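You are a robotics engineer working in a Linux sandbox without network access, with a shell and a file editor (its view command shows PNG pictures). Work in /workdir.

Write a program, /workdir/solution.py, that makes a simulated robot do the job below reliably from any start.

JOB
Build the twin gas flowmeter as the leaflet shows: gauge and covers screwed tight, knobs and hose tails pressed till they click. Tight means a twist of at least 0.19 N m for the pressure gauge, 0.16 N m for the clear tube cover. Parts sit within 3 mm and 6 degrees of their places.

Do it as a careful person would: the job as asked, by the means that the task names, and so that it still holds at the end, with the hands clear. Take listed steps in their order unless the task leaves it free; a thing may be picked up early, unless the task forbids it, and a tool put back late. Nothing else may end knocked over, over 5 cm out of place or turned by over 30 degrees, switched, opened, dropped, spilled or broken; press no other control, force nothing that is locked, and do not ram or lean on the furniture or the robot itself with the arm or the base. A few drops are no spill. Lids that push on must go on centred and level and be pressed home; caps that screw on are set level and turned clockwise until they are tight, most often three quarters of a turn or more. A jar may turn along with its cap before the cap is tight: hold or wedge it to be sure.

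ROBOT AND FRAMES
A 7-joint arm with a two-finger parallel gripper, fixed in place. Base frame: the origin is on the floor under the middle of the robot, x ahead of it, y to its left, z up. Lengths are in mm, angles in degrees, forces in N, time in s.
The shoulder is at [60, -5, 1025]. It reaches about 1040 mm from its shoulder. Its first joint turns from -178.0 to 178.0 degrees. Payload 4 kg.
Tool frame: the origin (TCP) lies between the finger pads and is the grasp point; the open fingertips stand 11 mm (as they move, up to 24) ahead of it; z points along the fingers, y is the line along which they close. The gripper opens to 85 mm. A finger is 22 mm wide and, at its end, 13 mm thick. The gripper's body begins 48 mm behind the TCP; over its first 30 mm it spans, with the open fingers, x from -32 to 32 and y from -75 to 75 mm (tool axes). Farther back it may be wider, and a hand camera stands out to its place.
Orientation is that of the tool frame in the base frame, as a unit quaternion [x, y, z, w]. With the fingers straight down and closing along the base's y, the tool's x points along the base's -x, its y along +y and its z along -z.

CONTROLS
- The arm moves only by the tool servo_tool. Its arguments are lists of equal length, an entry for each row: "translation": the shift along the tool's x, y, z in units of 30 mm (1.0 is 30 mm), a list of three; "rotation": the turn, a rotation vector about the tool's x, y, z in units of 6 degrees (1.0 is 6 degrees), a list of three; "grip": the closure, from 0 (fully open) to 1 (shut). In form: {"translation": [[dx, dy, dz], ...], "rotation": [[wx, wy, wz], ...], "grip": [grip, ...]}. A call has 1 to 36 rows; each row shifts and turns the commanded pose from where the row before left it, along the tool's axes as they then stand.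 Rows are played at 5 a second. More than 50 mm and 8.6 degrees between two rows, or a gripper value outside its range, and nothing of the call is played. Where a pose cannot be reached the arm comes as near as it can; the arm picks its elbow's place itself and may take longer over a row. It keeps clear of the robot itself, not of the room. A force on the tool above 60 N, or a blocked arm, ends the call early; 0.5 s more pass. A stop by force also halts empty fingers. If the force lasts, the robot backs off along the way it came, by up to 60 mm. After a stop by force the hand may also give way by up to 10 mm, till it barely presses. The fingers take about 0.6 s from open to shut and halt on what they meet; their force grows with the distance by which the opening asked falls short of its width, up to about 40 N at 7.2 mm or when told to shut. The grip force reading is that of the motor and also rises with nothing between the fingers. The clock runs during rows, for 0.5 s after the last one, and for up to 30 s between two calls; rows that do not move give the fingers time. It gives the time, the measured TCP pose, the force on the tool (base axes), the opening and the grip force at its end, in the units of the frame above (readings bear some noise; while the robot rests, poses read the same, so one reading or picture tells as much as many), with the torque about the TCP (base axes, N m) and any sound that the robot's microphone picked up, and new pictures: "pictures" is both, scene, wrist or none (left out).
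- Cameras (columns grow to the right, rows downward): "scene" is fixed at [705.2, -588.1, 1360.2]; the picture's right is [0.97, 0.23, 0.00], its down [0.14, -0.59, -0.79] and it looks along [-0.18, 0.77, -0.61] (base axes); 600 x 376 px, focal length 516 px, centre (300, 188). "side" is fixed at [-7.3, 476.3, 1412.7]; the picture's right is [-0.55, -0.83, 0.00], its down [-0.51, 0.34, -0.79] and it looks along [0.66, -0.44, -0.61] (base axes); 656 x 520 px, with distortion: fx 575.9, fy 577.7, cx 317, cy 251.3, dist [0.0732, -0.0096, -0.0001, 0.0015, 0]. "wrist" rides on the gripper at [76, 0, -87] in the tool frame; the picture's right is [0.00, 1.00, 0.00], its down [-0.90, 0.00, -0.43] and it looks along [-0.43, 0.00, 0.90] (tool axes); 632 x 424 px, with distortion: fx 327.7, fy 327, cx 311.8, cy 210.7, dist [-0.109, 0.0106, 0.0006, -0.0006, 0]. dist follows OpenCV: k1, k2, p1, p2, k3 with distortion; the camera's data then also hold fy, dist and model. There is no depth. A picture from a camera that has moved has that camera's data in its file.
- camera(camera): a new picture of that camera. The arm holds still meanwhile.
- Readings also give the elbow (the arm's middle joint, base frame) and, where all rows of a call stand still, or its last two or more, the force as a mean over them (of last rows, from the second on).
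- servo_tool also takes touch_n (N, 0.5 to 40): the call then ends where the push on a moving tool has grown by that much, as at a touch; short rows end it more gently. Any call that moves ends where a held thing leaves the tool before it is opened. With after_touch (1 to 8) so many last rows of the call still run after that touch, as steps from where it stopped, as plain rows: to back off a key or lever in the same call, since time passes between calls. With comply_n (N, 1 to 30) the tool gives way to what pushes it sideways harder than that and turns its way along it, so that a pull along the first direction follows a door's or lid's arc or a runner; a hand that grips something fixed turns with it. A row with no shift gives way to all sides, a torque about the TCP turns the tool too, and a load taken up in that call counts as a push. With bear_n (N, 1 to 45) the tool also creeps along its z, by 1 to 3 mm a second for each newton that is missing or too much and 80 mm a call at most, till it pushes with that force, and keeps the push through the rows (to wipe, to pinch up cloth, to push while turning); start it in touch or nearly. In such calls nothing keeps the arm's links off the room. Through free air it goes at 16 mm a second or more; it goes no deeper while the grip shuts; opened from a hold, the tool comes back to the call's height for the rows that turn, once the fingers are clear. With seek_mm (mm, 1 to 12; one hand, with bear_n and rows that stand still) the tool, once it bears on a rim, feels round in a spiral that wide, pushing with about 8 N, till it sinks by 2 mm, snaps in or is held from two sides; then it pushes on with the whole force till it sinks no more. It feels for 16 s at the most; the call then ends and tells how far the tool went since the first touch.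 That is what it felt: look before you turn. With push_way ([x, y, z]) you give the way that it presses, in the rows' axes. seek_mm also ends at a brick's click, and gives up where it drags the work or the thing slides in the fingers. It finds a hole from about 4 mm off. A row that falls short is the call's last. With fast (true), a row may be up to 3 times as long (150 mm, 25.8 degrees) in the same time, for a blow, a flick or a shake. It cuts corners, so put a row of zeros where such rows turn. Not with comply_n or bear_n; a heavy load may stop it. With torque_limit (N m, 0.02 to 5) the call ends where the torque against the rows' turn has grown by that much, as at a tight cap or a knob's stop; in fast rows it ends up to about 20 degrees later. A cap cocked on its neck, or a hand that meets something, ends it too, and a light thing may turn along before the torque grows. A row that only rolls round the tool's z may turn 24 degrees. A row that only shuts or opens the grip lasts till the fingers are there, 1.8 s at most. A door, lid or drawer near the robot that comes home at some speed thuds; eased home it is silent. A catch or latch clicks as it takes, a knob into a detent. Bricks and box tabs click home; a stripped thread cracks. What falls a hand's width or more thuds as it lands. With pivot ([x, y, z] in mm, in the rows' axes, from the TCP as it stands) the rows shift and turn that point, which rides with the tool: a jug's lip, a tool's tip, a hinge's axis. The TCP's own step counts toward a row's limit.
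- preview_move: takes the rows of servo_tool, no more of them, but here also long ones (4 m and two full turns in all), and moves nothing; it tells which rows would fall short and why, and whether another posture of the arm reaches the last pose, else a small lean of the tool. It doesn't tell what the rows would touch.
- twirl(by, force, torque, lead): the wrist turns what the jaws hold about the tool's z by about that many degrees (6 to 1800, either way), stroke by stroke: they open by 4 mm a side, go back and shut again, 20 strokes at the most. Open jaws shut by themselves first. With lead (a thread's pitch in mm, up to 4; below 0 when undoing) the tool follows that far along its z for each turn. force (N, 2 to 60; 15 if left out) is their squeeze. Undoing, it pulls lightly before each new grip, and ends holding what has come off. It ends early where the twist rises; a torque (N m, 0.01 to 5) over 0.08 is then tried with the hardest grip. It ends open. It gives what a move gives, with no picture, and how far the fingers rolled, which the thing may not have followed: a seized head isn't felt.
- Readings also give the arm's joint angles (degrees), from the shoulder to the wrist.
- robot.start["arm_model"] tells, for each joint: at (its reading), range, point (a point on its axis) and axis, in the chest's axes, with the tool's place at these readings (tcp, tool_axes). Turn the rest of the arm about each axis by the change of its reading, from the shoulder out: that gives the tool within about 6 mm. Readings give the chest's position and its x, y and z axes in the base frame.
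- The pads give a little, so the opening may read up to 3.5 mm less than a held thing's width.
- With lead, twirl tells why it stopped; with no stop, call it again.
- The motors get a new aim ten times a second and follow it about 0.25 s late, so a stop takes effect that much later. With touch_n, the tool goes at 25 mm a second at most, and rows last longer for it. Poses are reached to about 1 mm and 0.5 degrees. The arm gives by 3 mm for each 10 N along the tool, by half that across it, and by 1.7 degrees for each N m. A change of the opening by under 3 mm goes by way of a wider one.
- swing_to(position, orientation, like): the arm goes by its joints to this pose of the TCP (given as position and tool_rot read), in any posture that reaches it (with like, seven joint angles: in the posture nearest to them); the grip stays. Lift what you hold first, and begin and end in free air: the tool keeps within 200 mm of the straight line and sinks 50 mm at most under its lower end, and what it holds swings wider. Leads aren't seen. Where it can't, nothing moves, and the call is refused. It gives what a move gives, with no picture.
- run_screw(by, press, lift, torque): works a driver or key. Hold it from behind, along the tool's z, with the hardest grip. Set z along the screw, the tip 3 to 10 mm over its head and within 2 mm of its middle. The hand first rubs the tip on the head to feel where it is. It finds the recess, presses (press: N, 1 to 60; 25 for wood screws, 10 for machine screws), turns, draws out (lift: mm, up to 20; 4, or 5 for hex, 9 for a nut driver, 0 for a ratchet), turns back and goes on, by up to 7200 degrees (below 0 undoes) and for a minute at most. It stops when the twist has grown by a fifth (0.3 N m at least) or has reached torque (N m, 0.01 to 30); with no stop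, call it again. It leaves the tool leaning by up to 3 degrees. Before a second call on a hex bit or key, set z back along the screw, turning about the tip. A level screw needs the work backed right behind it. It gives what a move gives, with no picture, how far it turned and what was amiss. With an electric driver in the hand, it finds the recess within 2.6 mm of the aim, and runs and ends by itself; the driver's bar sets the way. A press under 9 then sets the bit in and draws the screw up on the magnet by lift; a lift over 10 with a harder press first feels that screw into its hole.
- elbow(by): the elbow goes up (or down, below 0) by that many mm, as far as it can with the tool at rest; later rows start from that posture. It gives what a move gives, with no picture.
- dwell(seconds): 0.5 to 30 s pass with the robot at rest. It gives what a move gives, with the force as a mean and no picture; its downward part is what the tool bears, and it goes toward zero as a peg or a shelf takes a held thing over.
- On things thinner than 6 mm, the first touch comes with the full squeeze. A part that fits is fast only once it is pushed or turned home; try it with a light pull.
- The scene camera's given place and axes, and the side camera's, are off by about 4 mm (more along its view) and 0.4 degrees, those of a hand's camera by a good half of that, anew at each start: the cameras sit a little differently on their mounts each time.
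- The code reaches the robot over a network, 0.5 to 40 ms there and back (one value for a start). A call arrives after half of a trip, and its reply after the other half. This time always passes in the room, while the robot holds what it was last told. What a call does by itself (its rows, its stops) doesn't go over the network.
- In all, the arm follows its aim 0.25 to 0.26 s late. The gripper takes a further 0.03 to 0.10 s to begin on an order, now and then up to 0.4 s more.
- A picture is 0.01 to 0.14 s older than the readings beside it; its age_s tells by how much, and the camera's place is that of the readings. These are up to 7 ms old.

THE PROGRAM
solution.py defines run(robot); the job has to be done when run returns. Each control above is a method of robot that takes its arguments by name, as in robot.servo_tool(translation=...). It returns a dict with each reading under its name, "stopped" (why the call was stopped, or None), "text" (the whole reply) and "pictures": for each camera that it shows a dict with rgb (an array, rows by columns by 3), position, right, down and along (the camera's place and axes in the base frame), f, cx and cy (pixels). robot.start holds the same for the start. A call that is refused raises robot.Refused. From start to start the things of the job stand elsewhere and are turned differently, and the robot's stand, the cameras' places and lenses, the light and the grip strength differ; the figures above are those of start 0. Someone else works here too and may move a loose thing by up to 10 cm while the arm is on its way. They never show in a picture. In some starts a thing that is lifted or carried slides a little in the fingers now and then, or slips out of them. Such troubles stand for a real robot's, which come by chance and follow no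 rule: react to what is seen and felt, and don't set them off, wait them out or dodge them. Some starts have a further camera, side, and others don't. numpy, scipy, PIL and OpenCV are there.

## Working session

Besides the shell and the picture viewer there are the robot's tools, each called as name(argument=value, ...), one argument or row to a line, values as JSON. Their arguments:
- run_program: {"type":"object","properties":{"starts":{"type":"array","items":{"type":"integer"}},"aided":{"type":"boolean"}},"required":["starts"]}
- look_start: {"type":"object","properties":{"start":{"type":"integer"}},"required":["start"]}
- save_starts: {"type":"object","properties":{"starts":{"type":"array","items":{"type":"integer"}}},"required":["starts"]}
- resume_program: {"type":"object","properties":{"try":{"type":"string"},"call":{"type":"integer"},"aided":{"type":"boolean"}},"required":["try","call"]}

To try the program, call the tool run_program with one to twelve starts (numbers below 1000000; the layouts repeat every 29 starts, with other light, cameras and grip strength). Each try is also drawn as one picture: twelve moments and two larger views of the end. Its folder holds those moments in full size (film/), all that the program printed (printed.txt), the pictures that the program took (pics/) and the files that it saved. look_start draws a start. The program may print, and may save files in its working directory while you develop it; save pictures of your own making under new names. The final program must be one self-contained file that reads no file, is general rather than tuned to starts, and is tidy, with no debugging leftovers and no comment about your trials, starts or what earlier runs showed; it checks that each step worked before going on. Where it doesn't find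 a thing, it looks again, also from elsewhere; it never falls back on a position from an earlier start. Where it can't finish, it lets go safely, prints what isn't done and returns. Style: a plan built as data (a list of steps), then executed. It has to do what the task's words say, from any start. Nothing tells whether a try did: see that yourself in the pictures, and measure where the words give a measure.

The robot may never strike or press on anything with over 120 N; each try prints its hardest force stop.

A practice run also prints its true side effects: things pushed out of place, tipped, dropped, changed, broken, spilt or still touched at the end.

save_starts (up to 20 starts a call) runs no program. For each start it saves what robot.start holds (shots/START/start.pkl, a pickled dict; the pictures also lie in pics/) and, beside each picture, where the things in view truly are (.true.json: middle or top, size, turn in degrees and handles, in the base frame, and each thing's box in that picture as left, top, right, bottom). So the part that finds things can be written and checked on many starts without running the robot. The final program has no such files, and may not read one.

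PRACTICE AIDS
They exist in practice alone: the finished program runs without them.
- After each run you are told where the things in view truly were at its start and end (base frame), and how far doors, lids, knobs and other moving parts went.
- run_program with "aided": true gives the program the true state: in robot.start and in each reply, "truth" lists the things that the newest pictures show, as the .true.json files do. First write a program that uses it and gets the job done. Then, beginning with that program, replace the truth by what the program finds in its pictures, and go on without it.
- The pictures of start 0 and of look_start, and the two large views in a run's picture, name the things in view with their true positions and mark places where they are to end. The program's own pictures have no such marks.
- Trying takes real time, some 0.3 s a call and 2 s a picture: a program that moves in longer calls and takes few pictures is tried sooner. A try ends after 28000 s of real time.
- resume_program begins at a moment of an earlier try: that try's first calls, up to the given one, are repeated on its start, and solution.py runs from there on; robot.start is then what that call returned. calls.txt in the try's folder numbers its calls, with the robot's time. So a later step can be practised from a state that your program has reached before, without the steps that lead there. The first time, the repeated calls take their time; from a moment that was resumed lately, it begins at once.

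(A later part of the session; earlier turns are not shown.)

View /workdir/runs/038_start275/film.png

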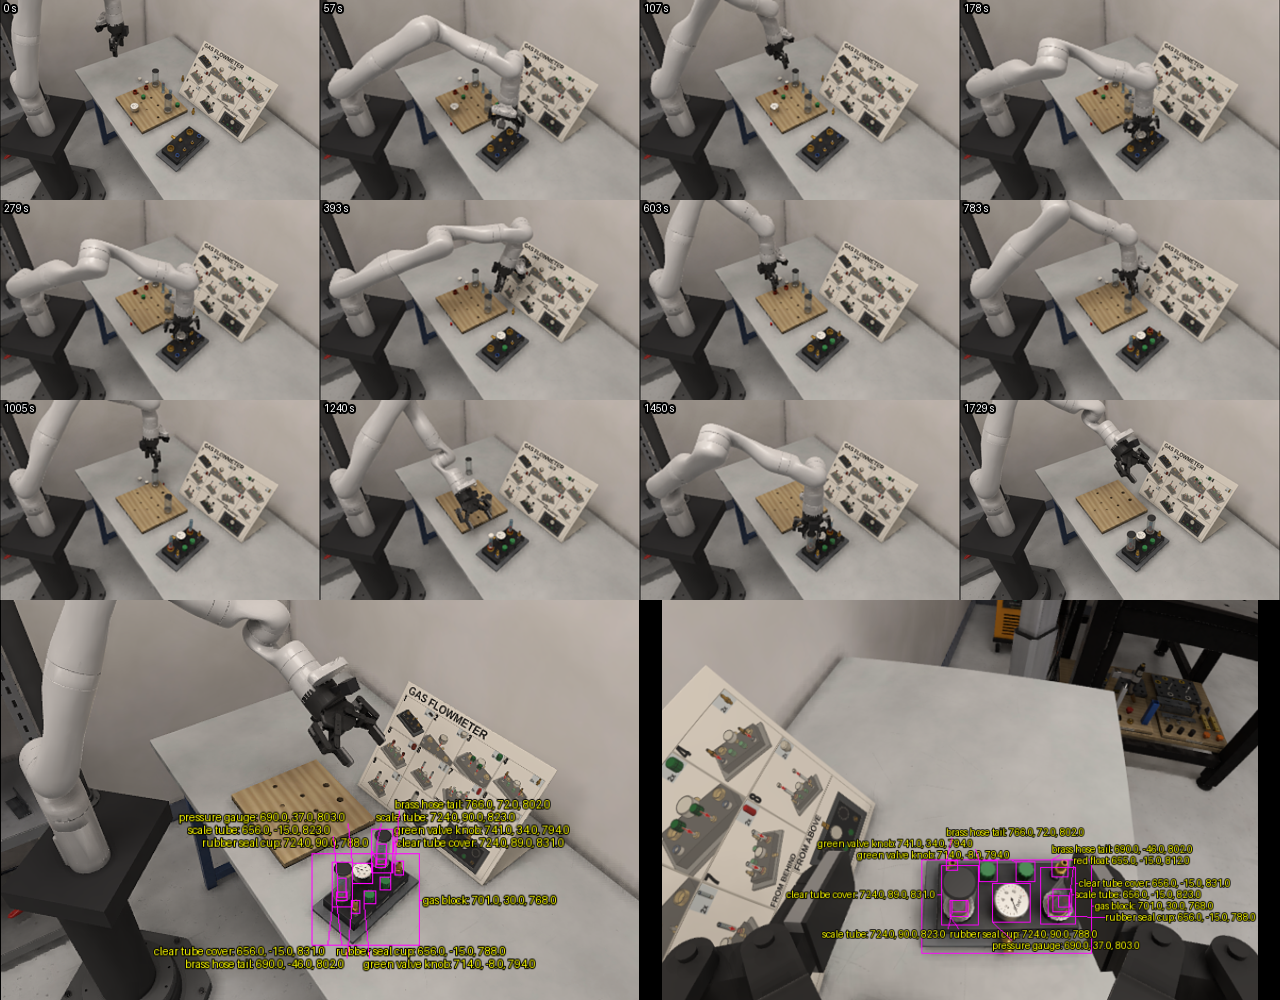

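View /workdir/runs/038_start269/film.png

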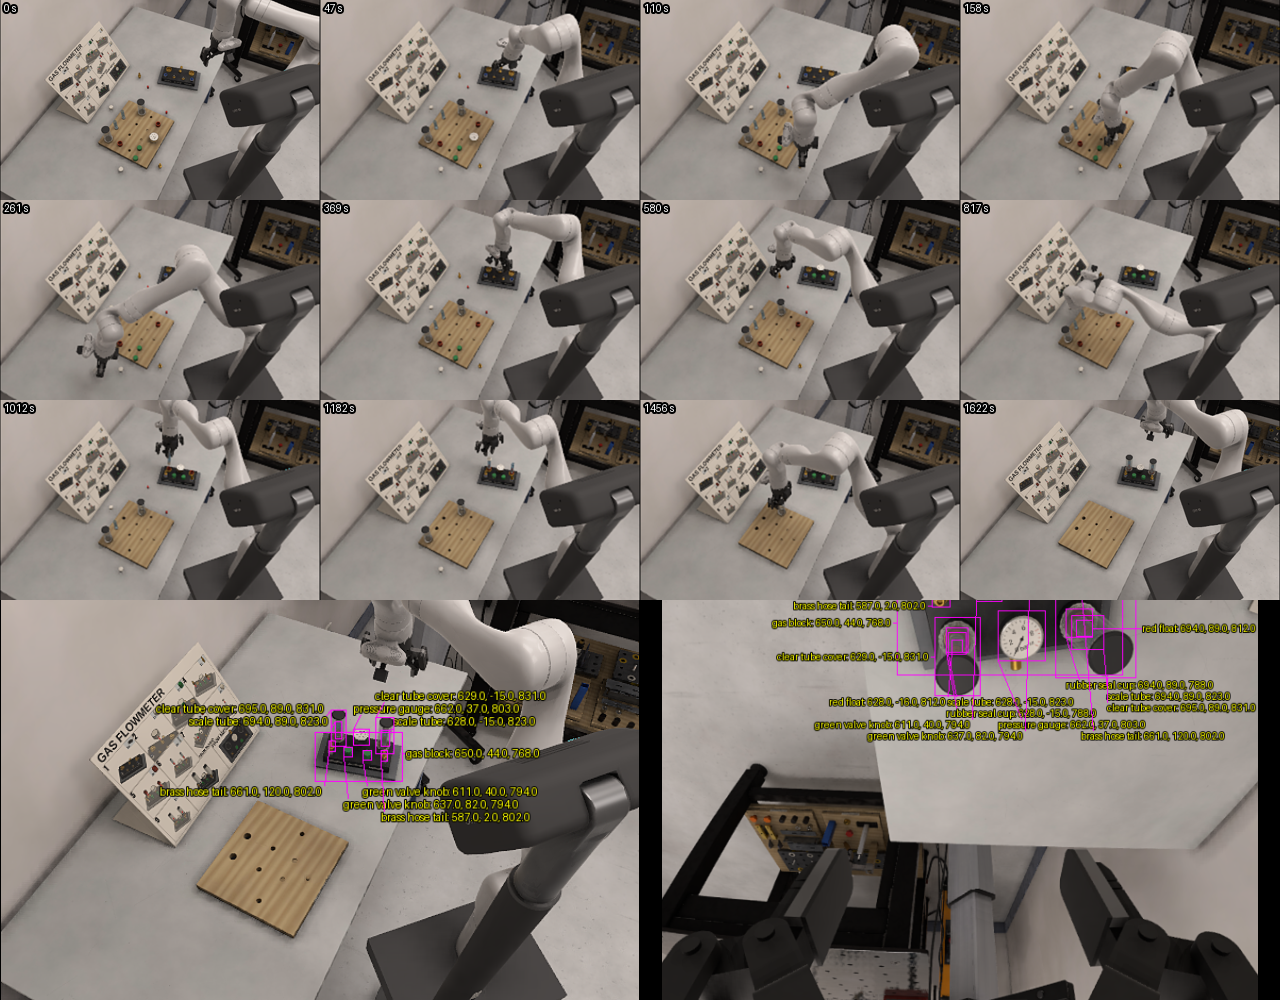

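```bash
cd /workdir; sed -n 1,480p solution.py
```

```text
"""Builds the twin gas flowmeter from its loose parts, by hand camera and touch.

Lengths are in mm, angles in degrees, forces in N and torques in N m.
"""
from collections import Counter
from contextlib import suppress
from dataclasses import dataclass, field
from functools import cached_property, lru_cache
from itertools import combinations, product, takewhile

import cv2
import numpy as np
from scipy import ndimage
from scipy.spatial.transform import Rotation

UP = np.array([0.0, 0.0, 1.0])


class Setback(Exception):
    """Something did not work out; the step may be tried again."""


# ---------------------------------------------------------------- geometry

def sin(angle):
    return np.sin(np.radians(angle))


def cos(angle):
    return np.cos(np.radians(angle))


def norm(v):
    return np.linalg.norm(v, axis=-1)


def unit(v):
    return v / np.maximum(norm(v), 1e-9)[..., None]


def bearing(v):
    return np.degrees(np.arctan2(v[..., 1], v[..., 0]))


def heading(azimuth, elevation=0.0):
    return np.array([cos(azimuth) * cos(elevation), sin(azimuth) * cos(elevation), sin(elevation)])


def turn(axes, *angles):
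    return Rotation.from_euler(axes, angles if len(angles) > 1 else angles[0], degrees=True).as_matrix()


def spin(vector):
    return Rotation.from_rotvec(vector, degrees=True).as_matrix()


def spin_of(matrix):
    return Rotation.from_matrix(matrix).as_rotvec(degrees=True)


def wrapped(angle):
    return (angle + 180) % 360 - 180


def attitude(azimuth, tilt):
    """Tool axes with the camera on the side `azimuth` and the fingers leaning that way by `tilt`."""
    return turn("ZY", azimuth, -tilt) @ np.diag([1.0, -1.0, -1.0])


def azimuth_of(R):
    return bearing(R[:, 1]) + 90


def tool_up(tilt):
    """The room's up direction in the frame of a tool that leans by `tilt`."""
    return np.array([sin(tilt), 0.0, -cos(tilt)])


def lean_of(axis):
    """The tool's tilt at which an axis in its frame points straight up."""
    return np.degrees(np.arctan2(axis[0], -axis[2]))


@dataclass(frozen=True, eq=False)
class Pose:
    p: np.ndarray
    R: np.ndarray

    def shifted(self, by):
        return Pose(self.p + by, self.R)

    def raised(self, by):
        return self.shifted(by * UP)

    def turned(self, angle, centre):
        """This pose after a turn about the vertical through `centre`."""
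        about = turn("z", angle)
        return Pose(centre + about @ (self.p - centre), about @ self.R)

    def to_world(self, points):
        return np.asarray(points) @ self.R.T + self.p

    def to_local(self, points):
        return (np.asarray(points) - self.p) @ self.R


# ---------------------------------------------------------------- the robot's build

SHOULDER = np.array([60.0, 0.0, 1025.0])
UPPER_ARM, FOREARM, HAND_LENGTH = 420.8, 314.4, 309.5
REACH = 722.0
FULL_GAP = 85.0
PAD_HALF_WIDTH, PAD_LENGTH = 11.0, 37.0
CAMERA_AT = np.array([76.0, 0.0, -87.0])
CAMERA_AXES = np.array([[0.0, 1.0, 0.0], [-0.9022, 0.0, -0.4312], [-0.4312, 0.0, 0.9022]]).T
FLANGE = np.diag([-1.0, -1.0, 1.0])


def wrist_of(pose):
    return pose.p - HAND_LENGTH * pose.R[:, 2] - SHOULDER


def joints_for(pose):
    """Joint angles for a pose, with the elbow straight up."""
    wrist = wrist_of(pose)
    bend = (wrist @ wrist - UPPER_ARM ** 2 - FOREARM ** 2) / (2 * UPPER_ARM * FOREARM)
    q4 = np.degrees(np.arccos(np.clip(bend, -1, 1)))
    q2 = np.degrees(np.arctan2(norm(wrist[:2]), wrist[2])
                    - np.arctan2(FOREARM * sin(q4), UPPER_ARM + FOREARM * cos(q4)))
    q1 = bearing(wrist)
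    m = turn("ZY", q1, q2 + q4).T @ pose.R @ FLANGE
    q5, q6, q7 = np.degrees([-np.arctan2(m[1, 2], m[0, 2]), np.arccos(np.clip(m[2, 2], -1, 1)),
                             -np.arctan2(m[2, 1], -m[2, 0])])
    return np.array([q1, q2, 0.0, q4, q5, q6, q7])


def pose_for(q):
    forearm = turn("ZY", q[0], q[1] + q[3])
    R = forearm @ turn("ZYZ", -q[4], q[5], -q[6]) @ FLANGE
    upper = turn("ZY", q[0], q[1])[:, 2]
    return Pose(SHOULDER + UPPER_ARM * upper + FOREARM * forearm[:, 2] + HAND_LENGTH * R[:, 2], R)


def ease(pose):
    """Roughly how many degrees a pose is from the arm's limits and its straight wrist."""
    q = joints_for(pose)
    return min((REACH - norm(wrist_of(pose))) / 2, 138 - q[3], 140 - abs(q[4]), q[5] - 16, 110 - q[5],
               160 - abs(q[6]))


def within_reach(pose):
    """The pose, drawn in towards the shoulder if the arm is too short for it."""
    wrist = wrist_of(pose)
    excess = norm(wrist[:2]) - np.sqrt(max((REACH + 3) ** 2 - wrist[2] ** 2, 0.0))
    return pose.shifted(-max(excess, 0.0) * heading(bearing(wrist)))


def aloft(pose):
    """The pose, raised above everything on the table."""
    return within_reach(pose.raised(max(0.0, TABLE + 330 - pose.p[2])))


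def fingertip(gap):
    """How far the fingertips stand ahead of the TCP."""
    return np.sqrt(57.0 ** 2 - (gap / 2 - 6.3) ** 2) - 33.0


def box_surface(low, high, spacing):
    lines = [np.linspace(a, b, int(np.ceil((b - a) / spacing)) + 1) for a, b in zip(low, high)]
    grid = np.stack(np.meshgrid(*lines), -1).reshape(-1, 3)
    return grid[(np.isclose(grid, low) | np.isclose(grid, high)).any(1)]


def finger_boxes(gap):
    """Corners of the boxes round one finger and its links, on the +y side."""
    tip, inner = fingertip(gap), gap / 2
    joint = np.array([0, inner + 25.6, tip - 50])
    knuckle = np.array([0, 55 + gap / 10, -63 - gap / 3.6])
    link = [joint + (knuckle - joint) * share for share in (0.2, 0.45, 0.7, 0.95)]
    return [((-PAD_HALF_WIDTH, inner, tip - 38), (PAD_HALF_WIDTH, inner + 13, tip)),
            ((-20, inner, tip - 62), (20, inner + 31, tip - 38))] + [(at - (15, 9, 9), at + (15, 9, 9)) for at in link]


@lru_cache(None)
def hand_points(*gaps):
    """Points on the hand's surface in the tool frame, with the fingers at each of these gaps."""
    finger = np.vstack([box_surface(*box, step) for gap in gaps
                        for box, step in zip(finger_boxes(gap), (4, 9, 15, 15, 15, 15))])
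    body = [((-35, -50, -78), (35, 50, -46)), ((-46, -54, -310), (46, 54, -78)),
            ((-61, -26, -125), (-35, 26, -68)), ((35, -32, -125), (103, 32, -72)),
            ((35, -50, -175), (86, 50, -112))]
    return np.vstack([finger, finger * [1, -1, 1]] + [box_surface(*box, 18) for box in body])


# ---------------------------------------------------------------- the kit

TABLE = 740.0
TRAY_HALVES, TRAY_HEIGHT = (130.0, 135.0), 20.0
LEAFLET_HALF, LEAFLET_BORDER = 210.0, 9.0


@dataclass(frozen=True, eq=False)
class Kind:
    """A round part; heights count from its foot along its axis."""
    name: str
    body: tuple             # cylinders: radius, from, to
    rings: tuple            # further circles that show: radius, height
    colour: str
    mark: float             # height at which that colour shows best
    band: tuple             # the stretch that the pads may hold
    width: float            # gap of the fingers on it
    seat: tuple             # where its foot ends up, in the block's frame (mirrored in x for the twin)
    travel: float           # how far it slides or screws from first contact to its seat
    pad_floor: float        # the pads stay above this height, clear of the seat
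    slants: tuple           # angles from upright at which it may lie when it has fallen
    clear: bool = False
    hollow: tuple = ()      # radius and height of an opening that tells its ends apart
    sunk: float = 0.0       # how deep it stands in its hole in the tray
    twist: float = 0.0      # torque that counts as tight
    clicks: bool = False
    bleed: float = 0.0      # how much smaller it looks, since the bright table bleeds into its edge

    @property
    def looks(self):
        """Its cylinders as they appear in pictures."""
        return [(r - self.bleed, low + self.bleed, high - self.bleed) for r, low, high in self.body]

    @property
    def height(self):
        return self.body[-1][2]

    @property
    def radius(self):
        return max(r for r, _, _ in self.body)

    @property
    def bulk(self):
        """Its stoutest cylinder."""
        return max(self.body, key=lambda cylinder: cylinder[0] ** 2 * (cylinder[2] - cylinder[1]))

    @property
    def slack(self):
        """How far it can slide down in the fingers and still be held."""
        return self.height - self.pad_floor

    @property
    def count(self):
        return 2 if self.seat[0] else 1


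GAUGE = Kind("pressure gauge", ((8, 0, 12), (21, 12, 31)), ((19.3, 32),), "white", 32,
             (12, 30), 42, (0, 18, 47), 6.5, 13, (25, 49, 90, 125, 155, 180), twist=0.19)
KNOB = Kind("valve knob", ((10.6, 0, 18),), (), "green", 15,
            (0, 18), 22, (25, -27, 45), 11, 3, (90, 180), hollow=(3.5, 0), clicks=True)
TAIL = Kind("hose tail", ((5, 0, 12), (7.8, 12, 22), (4.4, 22, 41)), ((2.4, 41),), "brass", 20,
            (23, 40), 10, (70, -27, 41), 10, 23, (70, 90, 110), clicks=True)
CUP = Kind("seal cup", ((11.4, 0, 19),), ((8.3, 19),), "red", 15,
           (0, 19), 23, (62, 18, 39), 9, 10, (90, 180), hollow=(8.3, 19))
TUBE = Kind("scale tube", ((8, 0, 18), (8, 18, 80)), ((8, 73),), "cyan", 50,
            (45, 80), 16, (62, 18, 43), 14.5, 56, (75, 90), clear=True, sunk=16)
FLOAT = Kind("float", ((4.9, 0, 17.8),), (), "red", 12,
             (0, 18), 10, (62, 18, 63), 60, 7.5, (90,), bleed=0.45)
STOPPER = Kind("stopper", ((5.4, 0, 8), (10.5, 8, 18.2), (8.8, 18.2, 19.7)), (), "white", 19,
               (8, 19), 21, (62, 18, 115), 8, 9, (53, 90, 180))
COVER = Kind("tube cover", ((19.5, 0, 12.5), (18, 12.5, 97), (18.2, 97, 100.3), (16, 100.3, 103)), (), "dark", 101,
             (65, 103), 36, (62, 18, 39.3), 5.8, 78, (77, 90, 103), clear=True, twist=0.16)
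KINDS = (GAUGE, KNOB, TAIL, CUP, TUBE, FLOAT, STOPPER, COVER)

# The block, in its own frame on the table: slabs (half length, half width, top) and posts (x, y, radius, top).
BLOCK_SLABS = ((110.2, 60.1, 11.2), (90.0, 44.9, 37.8))
BLOCK_POSTS = ((0, 18, 9, 54), (0, 58, 12, 34)) + tuple(
    (side * x, y, r, top) for side in (1, -1)
    for x, y, r, top in ((62, 18, 15, 48), (70, -27, 9, 51), (25, -27, 8.5, 45), (25, -27, 3, 56)))
# Its circles: x, y, radius, height, and +1 for an outer rim or -1 for a hole.
BLOCK_RINGS = tuple((side * x, y, r, z, way) for side in (1, -1) for x, y, r, z, way in (
    (62, 18, 14.2, 48.7, 1), (62, 18, 1.8, 39, -1), (70, -27, 8.7, 51.1, 1), (70, -27, 5.2, 51.1, -1)))


@dataclass(eq=False)
class Part:
    kind: Kind
    pose: Pose              # origin at the foot, z along the axis
    side: int = 0           # the side of the block on which it is fitted; 0 while it is loose

    @property
    def axis(self):
        return self.pose.R[:, 2]

    @property
    def middle(self):
        return self.at(self.kind.height / 2)

    @property
    def upright(self):
        return self.axis[2] > 0.99

    @property
    def slanting(self):
        """Whether it lies or leans, being neither upright nor upside down."""
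        return abs(self.axis[2]) <= 0.99

    @property
    def cocked(self):
        """Whether it leans only so far that the fingers can square it from any side."""
        return 0.85 < self.axis[2] <= 0.99

    @property
    def bottom(self):
        return self.pose.p[2] - lift_of(self.kind, self.axis)

    def at(self, height):
        return self.pose.p + height * self.axis

    def flipped(self):
        return Part(self.kind, Pose(self.at(self.kind.height), frame_along(-self.axis)))

    def carried(self, hand):
        """This part, posed in the tool frame, as it is in the room."""
        return Part(self.kind, Pose(hand.to_world(self.pose.p), hand.R @ self.pose.R))

    def gripped(self, hand):
        """This part in the tool frame, once the fingers have centred and squared it."""
        axis = hand.R.T @ self.axis
        axis = unit(axis * ([0, 1, 0] if abs(axis[1]) > 0.7 else [1, 0, 1]))
        middle = hand.to_local(self.middle) * [1, 0, 1]
        return Part(self.kind, Pose(middle - self.kind.height / 2 * axis, frame_along(axis)))

    def surface(self):
        return self.pose.to_world(np.vstack([circle(r, z * UP, 6)[0] for r, low, high in self.kind.body
                                             for z in np.linspace(low, high, 5)]))


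def slant_of(axis):
    return np.degrees(np.arccos(np.clip(axis[2], -1, 1)))


def frame_along(axis):
    return turn("ZY", bearing(axis), slant_of(axis))


def lift_of(kind, axis):
    """How high the middle of a part's foot is above the part's lowest point."""
    return max(r * norm(axis[:2]) - z * axis[2] for r, low, high in kind.body for z in (low, high))


def resting(kind, axis, xy, ground, height):
    """Pose of a part that rests on the ground with its axis at `height` over `xy`."""
    return Pose(np.array([*(xy - height * axis[:2]), ground + lift_of(kind, axis)]), frame_along(axis))

# ---------------------------------------------------------------- pictures

LENS = ("f", "fy", "cx", "cy", "dist", "right", "down", "along")


def ramp(values, low, high):
    return np.clip((values - low) / (high - low), 0, 1)


def blur(image, sigma):
    return cv2.GaussianBlur(image, (0, 0), sigma)


def white_of(images):
    """The colour that plain light grey has under this light."""
    pixels = np.vstack([image[:250:4, ::4].reshape(-1, 3) for image in images]).astype(float) + 1
    level = pixels.mean(1)
    return np.median(pixels[(pixels.max(1) < 1.4 * pixels.min(1)) & (level >= np.median(level))], 0)


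@dataclass
class Optics:
    """What is learnt about the hand camera: its white, and its mount's error as a shift and a turn."""
    white: np.ndarray = None
    mount: np.ndarray = field(default_factory=lambda: np.zeros(6))


class View:
    """A picture of the hand camera together with the pose it was taken from."""

    def __init__(self, picture, position, gap, optics):
        self.rgb, self.gap, self.optics = np.ascontiguousarray(picture["rgb"], np.uint8), gap, optics
        self.lens = {"fy": picture["f"], "dist": np.zeros(5), **{key: picture[key] for key in LENS if key in picture}}
        axes = np.array([picture["right"], picture["down"], picture["along"]]).T
        self.tool = Pose(position, Rotation.from_matrix(axes @ CAMERA_AXES.T).as_matrix())
        self.focal, self.centre = np.array([self.lens[key] for key in LENS[:4]], float).reshape(2, 2)
        self.distortion = np.array(self.lens["dist"], float)

    def camera(self, change=0.0):
        mount = self.optics.mount + change
        return Pose(self.tool.to_world(CAMERA_AT + mount[:3]), self.tool.R @ CAMERA_AXES @ spin(mount[3:]))

    def project(self, points, change=0.0):
        local = self.camera(change).to_local(points)
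        x, y = np.moveaxis(local[..., :2] / np.maximum(local[..., 2:], 1.0), -1, 0)
        k1, k2, p1, p2, _ = self.distortion
        r2 = x * x + y * y
        gain = 1 + k1 * r2 + k2 * r2 * r2
        bent = np.stack([x * gain + 2 * p1 * x * y + p2 * (r2 + 2 * x * x),
                         y * gain + 2 * p2 * x * y + p1 * (r2 + 2 * y * y)], -1)
        return np.clip(bent, -20, 20) * self.focal + self.centre

    def rays(self, pixels):
        flat = cv2.undistortPoints(((pixels - self.centre) / self.focal)[:, None], np.eye(3), self.distortion)
        return unit(np.c_[flat[:, 0], np.ones(len(flat))] @ self.camera().R.T)

    def scale_at(self, point):
        """Millimetres to a pixel."""
        return norm(point - self.camera().p) / self.focal[0]

    def pick(self, image, pixels):
        index = np.rint(pixels).astype(int)
        return image[index[..., 1].clip(0, image.shape[0] - 1), index[..., 0].clip(0, image.shape[1] - 1)]

    def shows(self, points):
        return self.pick(self.open_sight, self.project(points)) > 0

    def halved(self):
        """The same view at half the size, in which a rough guess still meets its edges."""
        return View({"rgb": cv2.resize(self.rgb, None, fx=0.5, fy=0.5, interpolation=cv2.INTER_AREA),
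                     **self.lens, **{key: self.lens[key] / 2 for key in LENS[:4]}},
                    self.tool.p, self.gap, self.optics)

    def compare(self, earlier):
        """Adds the map "new" of the edges that an earlier picture from the same place does not have."""
        before = cv2.dilate(abs(earlier.edges), np.ones((7, 7), np.uint8))
        self.colours["new"] = np.uint8(255 * ramp(blur(ramp(abs(self.edges) - before, 0.15, 0.5), 2), 0, 0.4))

    @cached_property
    def open_sight(self):
        """Mask of the picture without its border and the fingers."""
        mask = np.zeros(self.rgb.shape[:2], np.uint8)
        mask[4:-4, 4:-4] = 1
        for box, side in product(finger_boxes(self.gap + 1), (1, -1)):
            points = self.tool.to_world(box_surface(*box, 10) * [1, side, 1])
            pixels = self.project(points[self.camera().to_local(points)[:, 2] > 25])
            cv2.fillConvexPoly(mask, cv2.convexHull(np.rint(pixels).astype(np.int32)), 0)
        return mask

    @property
    def tones(self):
        """Brightness, redness and blueness on a log scale; plain light grey is about 0 in each."""
        logs = np.float32(np.log(np.arange(256)[:, None, None] / self.optics.white + 0.08))
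        return cv2.transform(cv2.LUT(self.rgb, logs), np.array([[1 / 3, 1 / 3, 1 / 3], [1, -1, 0], [0, -1, 1]]))

    @property
    def contrasts(self):
        """The tones, weighted so that a change of colour counts for more than a shadow."""
        return cv2.transform(self.tones, np.diag([1.0, 3.0, 3.0]))

    @cached_property
    def edges(self):
        """Direction of the edge at each pixel as a doubled angle; its length is 1 at a sharp edge."""
        fine, broad = ((cv2.Sobel(image, -1, 1, 0) + 1j * cv2.Sobel(image, -1, 0, 1)) / 8
                       for image in (blur(self.contrasts, 0.8), blur(self.contrasts, 3)))
        power = (abs(fine) ** 2).sum(2) + 1e-9
        sharp = ramp((fine * broad.conj()).real.sum(2) / power, 1.0, 0.55)
        return (sharp * (fine ** 2).sum(2) / (power + 0.022 ** 2)).astype(np.complex64)

    @cached_property
    def colours(self):
        """How much each pixel looks like each of the kit's colours, from 0 to 1."""
        level, red, blue = cv2.split(blur(self.tones, 0.8))
        grey, cyan = ramp(np.hypot(red, blue), 0.22, 0.12), blue - red
        bright = blur(level, 2)
        maps = {"red": ramp(red, 0.3, 0.55),
                "green": ramp(-red, 0.15, 0.35) * ramp(-blue, 0.0, 0.2),
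                "blue": ramp(blue, 0.15, 0.35),
                "brass": ramp(-blue, 0.25, 0.6) * ramp(red, 0.5, 0.35) * ramp(red, 0.0, 0.1),
                "wood": ramp(-blue, 0.1, 0.2) * ramp(red, 0.4, 0.3) * ramp(red, 0.03, 0.08),
                "white": grey * ramp(bright - blur(level, 9), 0.02, 0.14) * ramp(bright, -0.3, -0.1)}
        maps["new"] = np.zeros_like(level)
        maps["dark"] = grey * ramp(level, -0.3, -0.5)
        maps["cyan"] = ramp(cyan, -0.15, 0.0) * ramp(cyan - blur(cyan, 12), 0.03, 0.25) * ramp(level, -0.9, -0.6)
        return {name: np.uint8(255 * image) for name, image in maps.items()}


def colour_at(views, colour, points):
    """How much the points show a colour, as a mean over the views that have them in sight."""
    total, seen = 0.0, 0.0
    for view in views:
```

```bash
cd /workdir; sed -n 480,960p solution.py
```

```text
    for view in views:
        pixels = view.project(points)
        shown = view.pick(view.open_sight, pixels)
        total, seen = total + shown * (view.pick(view.colours[colour], pixels) / 255), seen + shown
    return total / np.maximum(seen, min(len(views), 1.5))


# ---------------------------------------------------------------- outlines and their fit to pictures

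def circle(radius, centre, spacing=2.0):
    """Points of a level circle and their outward directions."""
    angles = np.linspace(0, 360, max(12, int(2 * np.pi * radius / spacing)), endpoint=False)
    outward = np.c_[cos(angles), sin(angles), 0 * angles]
    return centre + radius * outward, outward


def rectangle(half_x, half_y, z):
    """Points of a level rectangle and their outward directions."""
    points, outward = [], []
    for way in np.array([(1, 0, 0), (0, 1, 0), (-1, 0, 0), (0, -1, 0)], float):
        points.append((way + np.linspace(-0.9, 0.9, 14)[:, None] * np.cross(UP, way)) * [half_x, half_y, 0] + z * UP)
        outward.append(np.tile(way, (14, 1)))
    return np.vstack(points), np.vstack(outward)


def far_rims(rims, eye):
    """Of rims with their outward directions, the stretches that stand out against what is behind them."""
    points, outward = map(np.vstack, zip(*rims))
    far = (unit(eye - points) * outward).sum(1) < 0.05
    return points[far], np.cross(UP, outward[far])


def block_outline(eye):
    rims = [rectangle(*slab) for slab in BLOCK_SLABS]
    for x, y, radius, z, way in BLOCK_RINGS:
        points, outward = circle(radius, np.array([x, y, z]), 2.5)
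        if radius > 2 or unit(eye - points[0])[2] > 0.8:
            rims.append((points, outward if way > 0 else outward / 100))
    return far_rims(rims, eye)


def tray_outline(_eye):
    points, outward = rectangle(*TRAY_HALVES, TRAY_HEIGHT)
    return points, np.cross(UP, outward)


def leaflet_outline(_eye):
    points = np.array([(side * (LEAFLET_HALF - inset), y, 0.0)
                       for side, inset, y in product((1, -1), (0, LEAFLET_BORDER), range(20, 200, 6))])
    return points, 0 * points + [0, 1, 0]


def hidden_by(cylinder, points, eye):
    """Which points an upright cylinder about the origin hides from the eye."""
    radius, low, high = cylinder
    ray = eye - points
    a, b = (ray[:, :2] ** 2).sum(1) + 1e-9, (ray[:, :2] * points[:, :2]).sum(1)
    root = np.sqrt(np.maximum(b * b - a * ((points[:, :2] ** 2).sum(1) - (radius - 0.3) ** 2), 0))
    ends = (np.array([[low + 0.3], [high - 0.3]]) - points[:, 2]) / np.where(ray[:, 2] == 0, 1e-9, ray[:, 2])
    return np.max([(-b - root) / a, ends.min(0), 0 * a], 0) < np.minimum((-b + root) / a, ends.max(0))


@lru_cache(None)
def rims_of(kind):
    rings = {(r, z) for r, low, high in kind.looks for z in (low, high)
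             if not any(wider > r and z in (a, b) for wider, a, b in kind.looks)}
    points, outward = map(np.vstack, zip(*(circle(r, z * UP) for r, z in sorted(rings) + list(kind.rings))))
    return points, np.cross(UP, outward)


def part_outline(kind, lowest=-1.0):
    """A function that gives a part's visible edges (points and directions) for an eye in its frame."""
    def outline(eye):
        points, tangents = ([item] for item in rims_of(kind))
        for (radius, low, high), side in product(kind.looks, (1, -1)):
            if norm(eye[:2]) > 1.5 * radius:
                graze = bearing(eye) + side * np.degrees(np.arccos(radius / norm(eye[:2])))
                spacing = 2.0 * (1 + kind.clear) / norm(unit(eye)[:2])
                heights = np.arange(low + 1, high, spacing)[:, None]
                points.append(radius * heading(graze) + heights * UP)
                tangents.append(UP + 0 * heights)
        points, tangents = np.vstack(points), np.vstack(tangents)
        shown = points[:, 2] > lowest
        for cylinder in kind.looks:
            if not kind.clear or cylinder[2] - cylinder[1] < 20:
                shown &= ~hidden_by(cylinder, points, eye)
        return points[shown], tangents[shown]
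    return outline


def traced(view, outline, pose):
    """An outline's points in sight: their pixels, their normals there, and the share of line each stands for."""
    points, tangents = outline(pose.to_local(view.camera().p))
    pixels = view.project(pose.to_world(points))
    along = (view.project(pose.to_world(points + 0.1 * unit(tangents))) - pixels) * 10
    shown = view.pick(view.open_sight, pixels) > 0
    share = np.minimum(norm(along) * view.scale_at(pose.p), 1) ** 2
    return points[shown], pixels[shown], unit(along)[shown, ::-1] * [1, -1], share[shown]


def agreement(views, outline, pose, shifts=np.zeros((1, 3))):
    """How well the pictures' edges agree with an outline (up to 1), for each shift of its pose."""
    total, count = np.zeros(len(shifts)), 0
    for view in views:
        points, pixels, normals, share = traced(view, outline, pose)
        if len(points):
            middle = pose.to_world(points.mean(0))
            moved = pixels + (view.project(middle + shifts) - view.project(middle))[:, None]
            edge = view.pick(view.edges, moved) * (normals @ [1, -1j]) ** 2
            total += np.maximum(3 * edge.real - 2 * abs(edge), -0.3 * abs(edge)) @ share
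            count += share.sum()
    return total / max(count, 15)


def square_of(reach, step):
    line = np.arange(-np.ceil(reach / step), np.ceil(reach / step) + 0.5) * step
    return np.array([(x, y, 0.0) for x in line for y in line])


def best_match(views, outline, poses, reach):
    """The pose, among these and their level shifts, whose outline agrees best with the pictures."""
    shifts = square_of(reach, 1.2 * min(view.scale_at(poses[0].p) for view in views))
    scores = np.array([agreement(views, outline, pose, shifts) for pose in poses])
    which, shift = np.unravel_index(scores.argmax(), scores.shape)
    return poses[which].shifted(shifts[shift]), scores.max()


def nearest_match(view, outline, pose, window):
    """The points of an outline, put where the whole of it agrees best with the picture within a window of pixels."""
    moved, score = best_match([view], outline, [pose], window * view.scale_at(pose.p))
    points, pixels, normals, share = traced(view, outline, moved)
    return points, pixels, normals, share * ramp(score, 0.15, 0.4)


def nearest_edges(view, outline, pose, window):
    """For each point of an outline, the strongest edge across it within a window of pixels."""
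    points, pixels, normals, share = traced(view, outline, pose)
    steps = np.arange(-window - 2, window + 2.1, 0.25)
    probes = pixels[:, None] + steps[:, None] * normals[:, None]
    profiles = np.stack([ndimage.map_coordinates(layer, [probes[..., 1], probes[..., 0]], order=1)
                         for layer in cv2.split(view.contrasts)], -1)
    strength = norm(ndimage.gaussian_filter1d(profiles, 2.5, axis=1, order=1)) * 4
    before, here, after = strength[:, 7:-9], strength[:, 8:-8], strength[:, 9:-7]
    peaks = np.where((here >= before) & (here > after), here / (1 + (steps[8:-8] / window) ** 2), 0)
    best = np.arange(len(points)), peaks.argmax(1)
    bend = np.minimum(before[best] - 2 * here[best] + after[best], -1e-9)
    offset = steps[8:-8][best[1]] + 0.125 * (before[best] - after[best]) / bend
    found = peaks[best] > 0.02
    return (points[found], (pixels + offset[:, None] * normals)[found], normals[found],
            (share * ramp(here[best], 0.0, 0.1))[found])


def adjust(views, outline, pose, freedom, pivot=None, axes=np.eye(3), windows=(2.5, 1.5, 1.5)):
    """Moves a pose until its outline lies on the pictures' edges.

    `freedom` says how far it may be off along and about `axes`. With six more numbers the camera's
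    mount is corrected as well.
    """
    pivot = pose.p if pivot is None else pivot
    freedom = np.r_[freedom, np.zeros(12 - len(freedom))]

    def placed(x):
        about = spin(axes @ x[3:6])
        return Pose(pivot + about @ (pose.p - pivot) + axes @ x[:3], about @ pose.R)

    def misfit(x):
        return np.concatenate([((view.project(placed(x).to_world(points), x[6:]) - pixels) * normals).sum(1)
                               for view, (points, pixels, normals, _) in zip(views, marks)])

    x, free, mount = np.zeros(12), np.flatnonzero(freedom), views[0].optics.mount.copy()
    for window in windows:
        views[0].optics.mount = mount + x[6:]
        marks = [(nearest_edges if window < 6 else nearest_match)(view, outline, placed(x), window) for view in views]
        views[0].optics.mount = mount
        trust = np.concatenate([mark[3] for mark in marks])
        slopes = np.stack([(misfit(x + 0.01 * np.eye(12)[i]) - misfit(x)) * 100 for i in free], 1)
        for _ in range(5):
            off = misfit(x)
            weighted = slopes.T * trust / (1 + (off * 3 / window) ** 2)
            x[free] -= np.linalg.solve(weighted @ slopes + np.diag(freedom[free] ** -2.0),
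                                       weighted @ off + x[free] / freedom[free] ** 2)
    views[0].optics.mount = mount + x[6:]
    return placed(x)


# ---------------------------------------------------------------- finding things

SURE, LIKELY = 0.42, 0.12       # merits from afar: a part is there, or the place is worth a closer look
PERCH = 15.0                    # radius of a thing on whose top a fallen part may well stay
GRID = np.stack(np.meshgrid(np.arange(100.0, 1100, 3), np.arange(-480.0, 760, 3), indexing="ij"), -1)


def lifted(xy, z):
    return np.concatenate([xy, np.broadcast_to(z, xy.shape[:-1])[..., None]], -1)


def peaks_of(values, least, most):
    """Grid places of the highest separate peaks."""
    values = ndimage.gaussian_filter(values, 1.0)
    top = (values == ndimage.maximum_filter(values, 5)) & (values > least)
    return GRID[top][np.argsort(-values[top])[:most]]


def find_block(views):
    """The block's pose from its outline and its two blue ports, or the hose tails in them; else None."""
    x, y, _, z, _ = BLOCK_RINGS[2]
    ports = np.vstack([peaks_of(blur(colour_at(views, colour, lifted(GRID, TABLE + height)), 2), 0.05, 12)
                       for colour, height in (("blue", z), (TAIL.colour, TAIL.seat[2] + TAIL.mark))])
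    lines = [((a + b) / 2, bearing(a - b) + off) for a, b in combinations(ports, 2) if abs(norm(a - b) - 2 * x) < 10
             for off in (-2, 0, 2, 178, 180, 182)]
    guesses = [Pose(lifted(middle, TABLE) - y * heading(angle + 90), turn("z", angle)) for middle, angle in lines]
    if not guesses:
        return None
    pose, score = best_match(views, block_outline, guesses, 6)
    return pose if score > 0.3 else None


def find_tray(views):
    """The tray's pose from its wood and its rim, or None."""
    wood = colour_at(views, "wood", lifted(GRID, TABLE + TRAY_HEIGHT)) > 0.6
    labels, count = ndimage.label(ndimage.binary_opening(wood, iterations=3))
    if not count:
        return None
    cells = GRID[labels == np.bincount(labels[labels > 0]).argmax()]
    centre, _, angle = cv2.minAreaRect(cells.astype(np.float32))
    guesses = [Pose(lifted(np.array(centre), TABLE), turn("z", angle + side + off))
               for side in (0, 90) for off in range(-3, 4)]
    pose, score = best_match(views, tray_outline, guesses, 14)
    return adjust(views, tray_outline, pose, (5, 5, 0, 0, 0, 3)) if score > 0.3 else None


def triangulate(views):
    """Points in space from features that two views share."""
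    sift, matcher = cv2.SIFT_create(1500), cv2.BFMatcher()
    features = []
    for view in views:
        spots, codes = sift.detectAndCompute(cv2.cvtColor(view.rgb, cv2.COLOR_RGB2GRAY), view.open_sight)
        if len(spots) > 10:
            features.append((view.camera().p, view.rays(np.array([spot.pt for spot in spots])), codes))
    cloud = [np.zeros((0, 3))]
    for (eye_a, rays_a, codes_a), (eye_b, rays_b, codes_b) in combinations(features, 2):
        pairs = [(m.queryIdx, m.trainIdx) for m, n in matcher.knnMatch(codes_a, codes_b, 2)
                 if m.distance < 0.8 * n.distance]
        if pairs:
            a, b = rays_a[[i for i, _ in pairs]], rays_b[[j for _, j in pairs]]
            across = np.cross(a, b)
            size = np.maximum((across ** 2).sum(1), 1e-6)
            depth = (np.cross(eye_b - eye_a, b) * across).sum(1) / size
            sound = (abs(unit(across) @ (eye_b - eye_a)) < 4) & (size > 0.03) & (depth > 100)
            cloud.append((eye_a + depth[:, None] * a)[sound])
    return np.vstack(cloud)


def find_leaflet(views):
    """The middle of the leaning card's foot (x along it, z out of its face) and a safe half width, or None."""
    cloud = triangulate(views)
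    cloud = cloud[(cloud[:, 2] > TABLE + 5) & (cloud[:, 2] < TABLE + 400)]
    high = cloud[cloud[:, 2] > TABLE + 60]
    if len(high) < 15:
        return None
    trios = high[np.random.default_rng(0).integers(len(high), size=(500, 3))]
    normals = unit(np.cross(trios[:, 1] - trios[:, 0], trios[:, 2] - trios[:, 0]))
    near = (abs(((cloud[:, None] - trios[:, 0]) * normals).sum(2)) < 4) & (abs(abs(normals[:, 2]) - 0.5) < 0.35)
    face = cloud[near[:, near.sum(0).argmax()]]
    if len(face) < 15:
        return None
    normal = np.linalg.svd(face - face.mean(0), full_matrices=False)[2][2]
    normal = normal * np.sign(normal[2])
    along = unit(np.cross(UP, normal))
    middle, upward = face.mean(0), np.cross(normal, along)
    middle += along * np.percentile((face - middle) @ along, (1.5, 98.5)).mean()
    foot = Pose(middle - upward * (middle[2] - TABLE) / upward[2], np.array([along, upward, normal]).T)
    fit, score = best_match(views, leaflet_outline, [foot.shifted(x * along) for x in np.arange(-70, 70, 1.5)], 0)
    return (fit, LEAFLET_HALF + 3) if score > 0.47 else (foot, LEAFLET_HALF + 45)


def outline_of(part):
    """A part's outline without what is sunk in the tray."""
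    sunk = part.upright and abs(part.bottom + part.kind.sunk - TABLE - TRAY_HEIGHT) < 1
    return part_outline(part.kind, part.kind.sunk + 1 if sunk and part.kind.sunk else -1)


def settle(views, part, loose=False):
    """Refines a part's pose: as it rests on the level, or `loose` to lean on something."""
    lie = (6, 0, 10) if loose else (0.3, 0, 1.5)
    freedom = (5, 5, *lie, 10) if part.slanting else (5, 5, 0, 0, 0, 0)
    return Part(part.kind, adjust(views, outline_of(part), part.pose, freedom, part.middle,
                                  turn("z", bearing(part.axis)), (4, 2.5, 1.5, 1.5)[not loose:]))


def refind(views, part):
    """The best fit of a part close to where it is thought to be."""
    return settle(views, Part(part.kind, best_match(views, outline_of(part), [part.pose], 4)[0]))


def colour_of(views, part):
    """How much a part shows its own colour where it is thought to be."""
    kind = part.kind
    if kind is GAUGE and not part.upright:
        return 0.2 + colour_at(views, "brass", part.pose.to_world(circle(4, 5 * UP)[0])).mean()
    heights = (kind.mark,) if kind.height > 30 else (3, kind.mark)
    return max(colour_at(views, kind.colour, part.pose.to_world(circle(kind.width * share, z * UP)[0])).mean()
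               for z in heights for share in (0.15, 0.35))


def sense_of(views, part):
    """Evidence, from -1 to 1, that a part with like ends is the way round that it is thought to be."""
    kind, votes = part.kind, 0.0
    if kind is TUBE and part.slanting:
        foot, top = (colour_at(views, kind.colour, part.pose.to_world(circle(4, z * UP)[0])).mean() for z in (9, 70))
        votes = 2 * (top - foot)
    for view, (way, z) in product(views if kind.hollow else (), ((-1, 0), (1, kind.height))):
        facing = way * unit(view.camera().p - part.at(z)) @ part.axis
        inside, outside = (view.pick(view.tones[..., 0], view.project(part.pose.to_world(circle(r, z * UP)[0])))
                           for r in (0.6 * kind.hollow[0], (kind.hollow[0] + kind.radius) / 2))
        darker = ramp(np.median(outside) - np.median(inside), 0.02, 0.16)
        votes += ramp(facing, 0.2, 0.5) * (2 * darker - 1) * (1 if z == kind.hollow[1] else -1)
    return np.clip(votes, -1, 1)


def merit(views, part):
    """How well the pictures bear out a part's outline and colour, up to about 1."""
    fit = agreement(views, outline_of(part), part.pose)[0] * ramp(colour_of(views, part), 0.0, 0.25)
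    return fit * (1 + 0.2 * sense_of(views, part)) - 0.04 * (not part.upright)


def convincing(kind):
    """The merit that a close look must give; clear parts show fainter edges."""
    return 0.22 if kind.clear else 0.32


def plausible(kind):
    """The merit that will do where a part is expected, or when there is no better place for it."""
    return 0.78 * convincing(kind)


def still_there(views, part):
    near = [view for view in views if view.shows(part.middle)]
    return bool(near) and merit(near, settle(near, part)) > 1.5 * LIKELY


def fit_on_seat(views, home):
    """The part that is on the seat of `home`, as it stands there, be it high or cocked; or None."""
    kind, outline = home.kind, part_outline(home.kind)
    rises = np.arange(-2, kind.travel + 2, 0.5)[:, None] * UP
    guess = home.pose.shifted(rises[agreement(views, outline, home.pose, rises).argmax()])
    part = Part(kind, adjust(views, outline, guess, (1, 1, 3, 1, 1, 0), home.middle))
    fit = agreement(views, outline, part.pose)[0]
    if kind.height < 45:
        axes = [heading(azimuth, 90 - lean) for lean in (10, 17, 24, 31) for azimuth in range(0, 360, 24)]
        guesses = [Pose(home.at(kind.travel) - depth * axis, frame_along(axis)) for axis in axes for depth in (1, 3, 5)]
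        guess = best_match(views, outline, guesses, 1.5)[0]
        cocked = Part(kind, adjust(views, outline, guess, (2, 2, 2, 8, 8, 0), Part(kind, guess).middle))
        better = agreement(views, outline, cocked.pose)[0]
        if slant_of(cocked.axis) > 6 and better > max(fit, 0.28) + 0.12:
            part, fit = cocked, better
    return part if fit > 0.28 and colour_of(views, part) > 0.04 else None


def holds_float(views, seat):
    """Whether a tube is redder at the float's place than higher up."""
    low, high = (np.mean([view.pick(view.tones[..., 1], view.project(circle(2, seat + z * UP)[0])) for view in views])
                 for z in (FLOAT.height - 3, FLOAT.height + 12))
    return low - high > 0.17


@dataclass
class Bench:
    """What is known of the things on the table."""
    block: Pose = None
    tray: Pose = None
    leaflet: tuple = None
    parts: list = field(default_factory=list)
    firm: list = field(default_factory=list)        # points known to lie over the table top
    snags: list = field(default_factory=list)       # poses on the way to which the fingers have met something

    def loose(self, kind=None):
        return [part for part in self.parts if not part.side and kind in (None, part.kind)]

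    def missing(self):
        return [kind for kind in KINDS if sum(part.kind is kind for part in self.parts) < kind.count]

    def fitted(self, kind, side):
        return next((part for part in self.parts if part.kind is kind and part.side == side), None)

    def seat(self, kind, side):
        return self.block.to_world(np.array(kind.seat) * [side, 1, 1])

    def mouth(self, kind, side):
        """Where a part's foot first meets its seat."""
        return self.seat(kind, side) + kind.travel * UP

    def is_at_seat(self, part, side):
        return part.upright and norm((part.pose.p - self.seat(part.kind, side))[:2]) < 4

    def safe_level(self):
        """The height above which the hand cannot meet a part whose place is not known."""
        return TABLE + max([TRAY_HEIGHT + kind.height for kind in self.missing()], default=0)

    def move_block(self, block):
        self.block = block
        for part in self.parts:
            if part.side:
                part.pose = Pose(self.seat(part.kind, part.side), np.eye(3))

    def note_table(self):
        """Notes where things stand; there is table top between those places, and a strip of it beside the tray."""
        self.firm = [part.pose.p for part in self.parts] + [
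            pose.to_world([x * a, y * b, 0]) for pose, x, y, _ in self.slabs() for a, b in product((1, -1), (1, -1))]
        if self.tray:
            away = max(np.r_[self.tray.R.T[:2], -self.tray.R.T[:2]], key=lambda way: way @ (self.tray.p - self.block.p))
            self.firm += [self.tray.p + 290 * away + side * 110 * np.cross(UP, away) for side in (1, -1)]
        if self.leaflet:
            self.firm += [self.leaflet[0].to_world([side * LEAFLET_HALF, 0, 0]) for side in (1, -1)]

    def slabs(self):
        slabs = [(self.block, x, y, TABLE + top) for x, y, top in BLOCK_SLABS]
        return slabs + ([(self.tray, *TRAY_HALVES, TABLE + TRAY_HEIGHT)] if self.tray else [])

    def ground(self, xy, least=PERCH):
        """The height of the table, the tray, the block, or a post or part with at least this radius."""
        height = np.full(xy.shape[:-1], TABLE)
        posts = [(self.block.to_world([x, y, 0]), r, TABLE + top) for x, y, r, top in BLOCK_POSTS] + [
            (part.middle, part.kind.radius, part.at(part.kind.height)[2]) for part in self.parts if part.upright]
        for centre, radius, top in posts:
            if radius >= least:
                height = np.where(norm(xy - centre[:2]) < radius, np.maximum(height, top), height)
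        for pose, half_x, half_y, top in self.slabs():
            local = abs(pose.to_local(lifted(xy, TABLE)))
            height = np.where((local[..., 0] < half_x) & (local[..., 1] < half_y), np.maximum(height, top), height)
        return height

    def has_room_for(self, part):
        """Whether a part could be there without being inside something else."""
        core = np.array([part.at(part.kind.height * share) for share in (0.3, 0.5, 0.8)])
        return Obstacles(self, off_card=-2).clearance(core) > min(0.6 * part.kind.radius, 4)

    def stances(self, kind, xy, height, fallen):
        """The ways in which a part may rest with its axis at `height` over `xy`, each as a list of poses."""
        reach = kind.height / 2 + 5 if fallen else 3
        around = xy + square_of(reach, reach / 2)[:, :2]
        grounds = np.union1d(self.ground(around), self.ground(around, 9 if fallen else PERCH))
        step = 15 if kind.height < 60 else 6
        for ground in grounds:
            for sunk in {0, kind.sunk * (ground == TABLE + TRAY_HEIGHT)}:
                yield [resting(kind, UP, xy, ground - sunk, height)]
            for slant in kind.slants if fallen else ():
                azimuths = [0] if slant == 180 else np.arange(0, 180 if slant == 90 and kind is FLOAT else 360, step)
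                yield [resting(kind, heading(azimuth + bearing(xy - SHOULDER[:2]) + 90, 90 - slant), xy, ground, height)
                       for azimuth in azimuths]

    def recognise(self, views, kind, xy, height, reach, fallen):
        """Fits of a part that has its axis at `height` over about `xy`, with their merits, best first."""
        rough = [view.halved() if view.scale_at(lifted(xy, TABLE)) < kind.height / 50 else view for view in views]
        fits = []
        for poses in self.stances(kind, xy, height, fallen):
            outline = outline_of(Part(kind, poses[0]))
            part = Part(kind, best_match(rough, outline, poses, reach)[0])
            ways = (part, part.flipped()) if part.slanting and (kind.hollow or kind is TUBE) else (part,)
            fits += [settle(views, settle(rough, way, kind.height > 60)) for way in ways]
        return sorted(((part, merit(views, part)) for part in fits), key=lambda fit: -fit[1])

    def spots(self, views, colour, heights, size, most):
        """Places clear of the known things at which a colour stands out at `heights` over the ground."""
        ground = self.ground(GRID)
        tint = colour_at(views, colour, lifted(GRID, ground + heights)) * (self.ground(GRID, 9.5) == ground)
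        tint, obstacles = blur(tint, size / 18) - blur(tint, size / 3), Obstacles(self, off_card=-4)
        spots = (lifted(xy, self.ground(xy)) for xy in peaks_of(tint * self.nearness, 0.08, 150))
        return [spot for spot in spots if obstacles.clearance(spot[None] + 5 * UP) > 0][:most]

    @property
    def nearness(self):
        """For the grid: 1 round the block and the tray, less far from them."""
        return 1 - 0.6 * ramp(3 * ndimage.distance_transform_edt(self.ground(GRID) == TABLE), 150, 300)

    def candidates(self, views, kind, fallen, breadth):
        """Fits of a kind of part wherever its colour, or something new, stands out; with their merits."""
        def spots(colour, heights, size, most):
            return self.spots(views, colour, heights, size, most * breadth)

        standing = kind.mark - kind.sunk * (self.ground(GRID) == TABLE + TRAY_HEIGHT)
```

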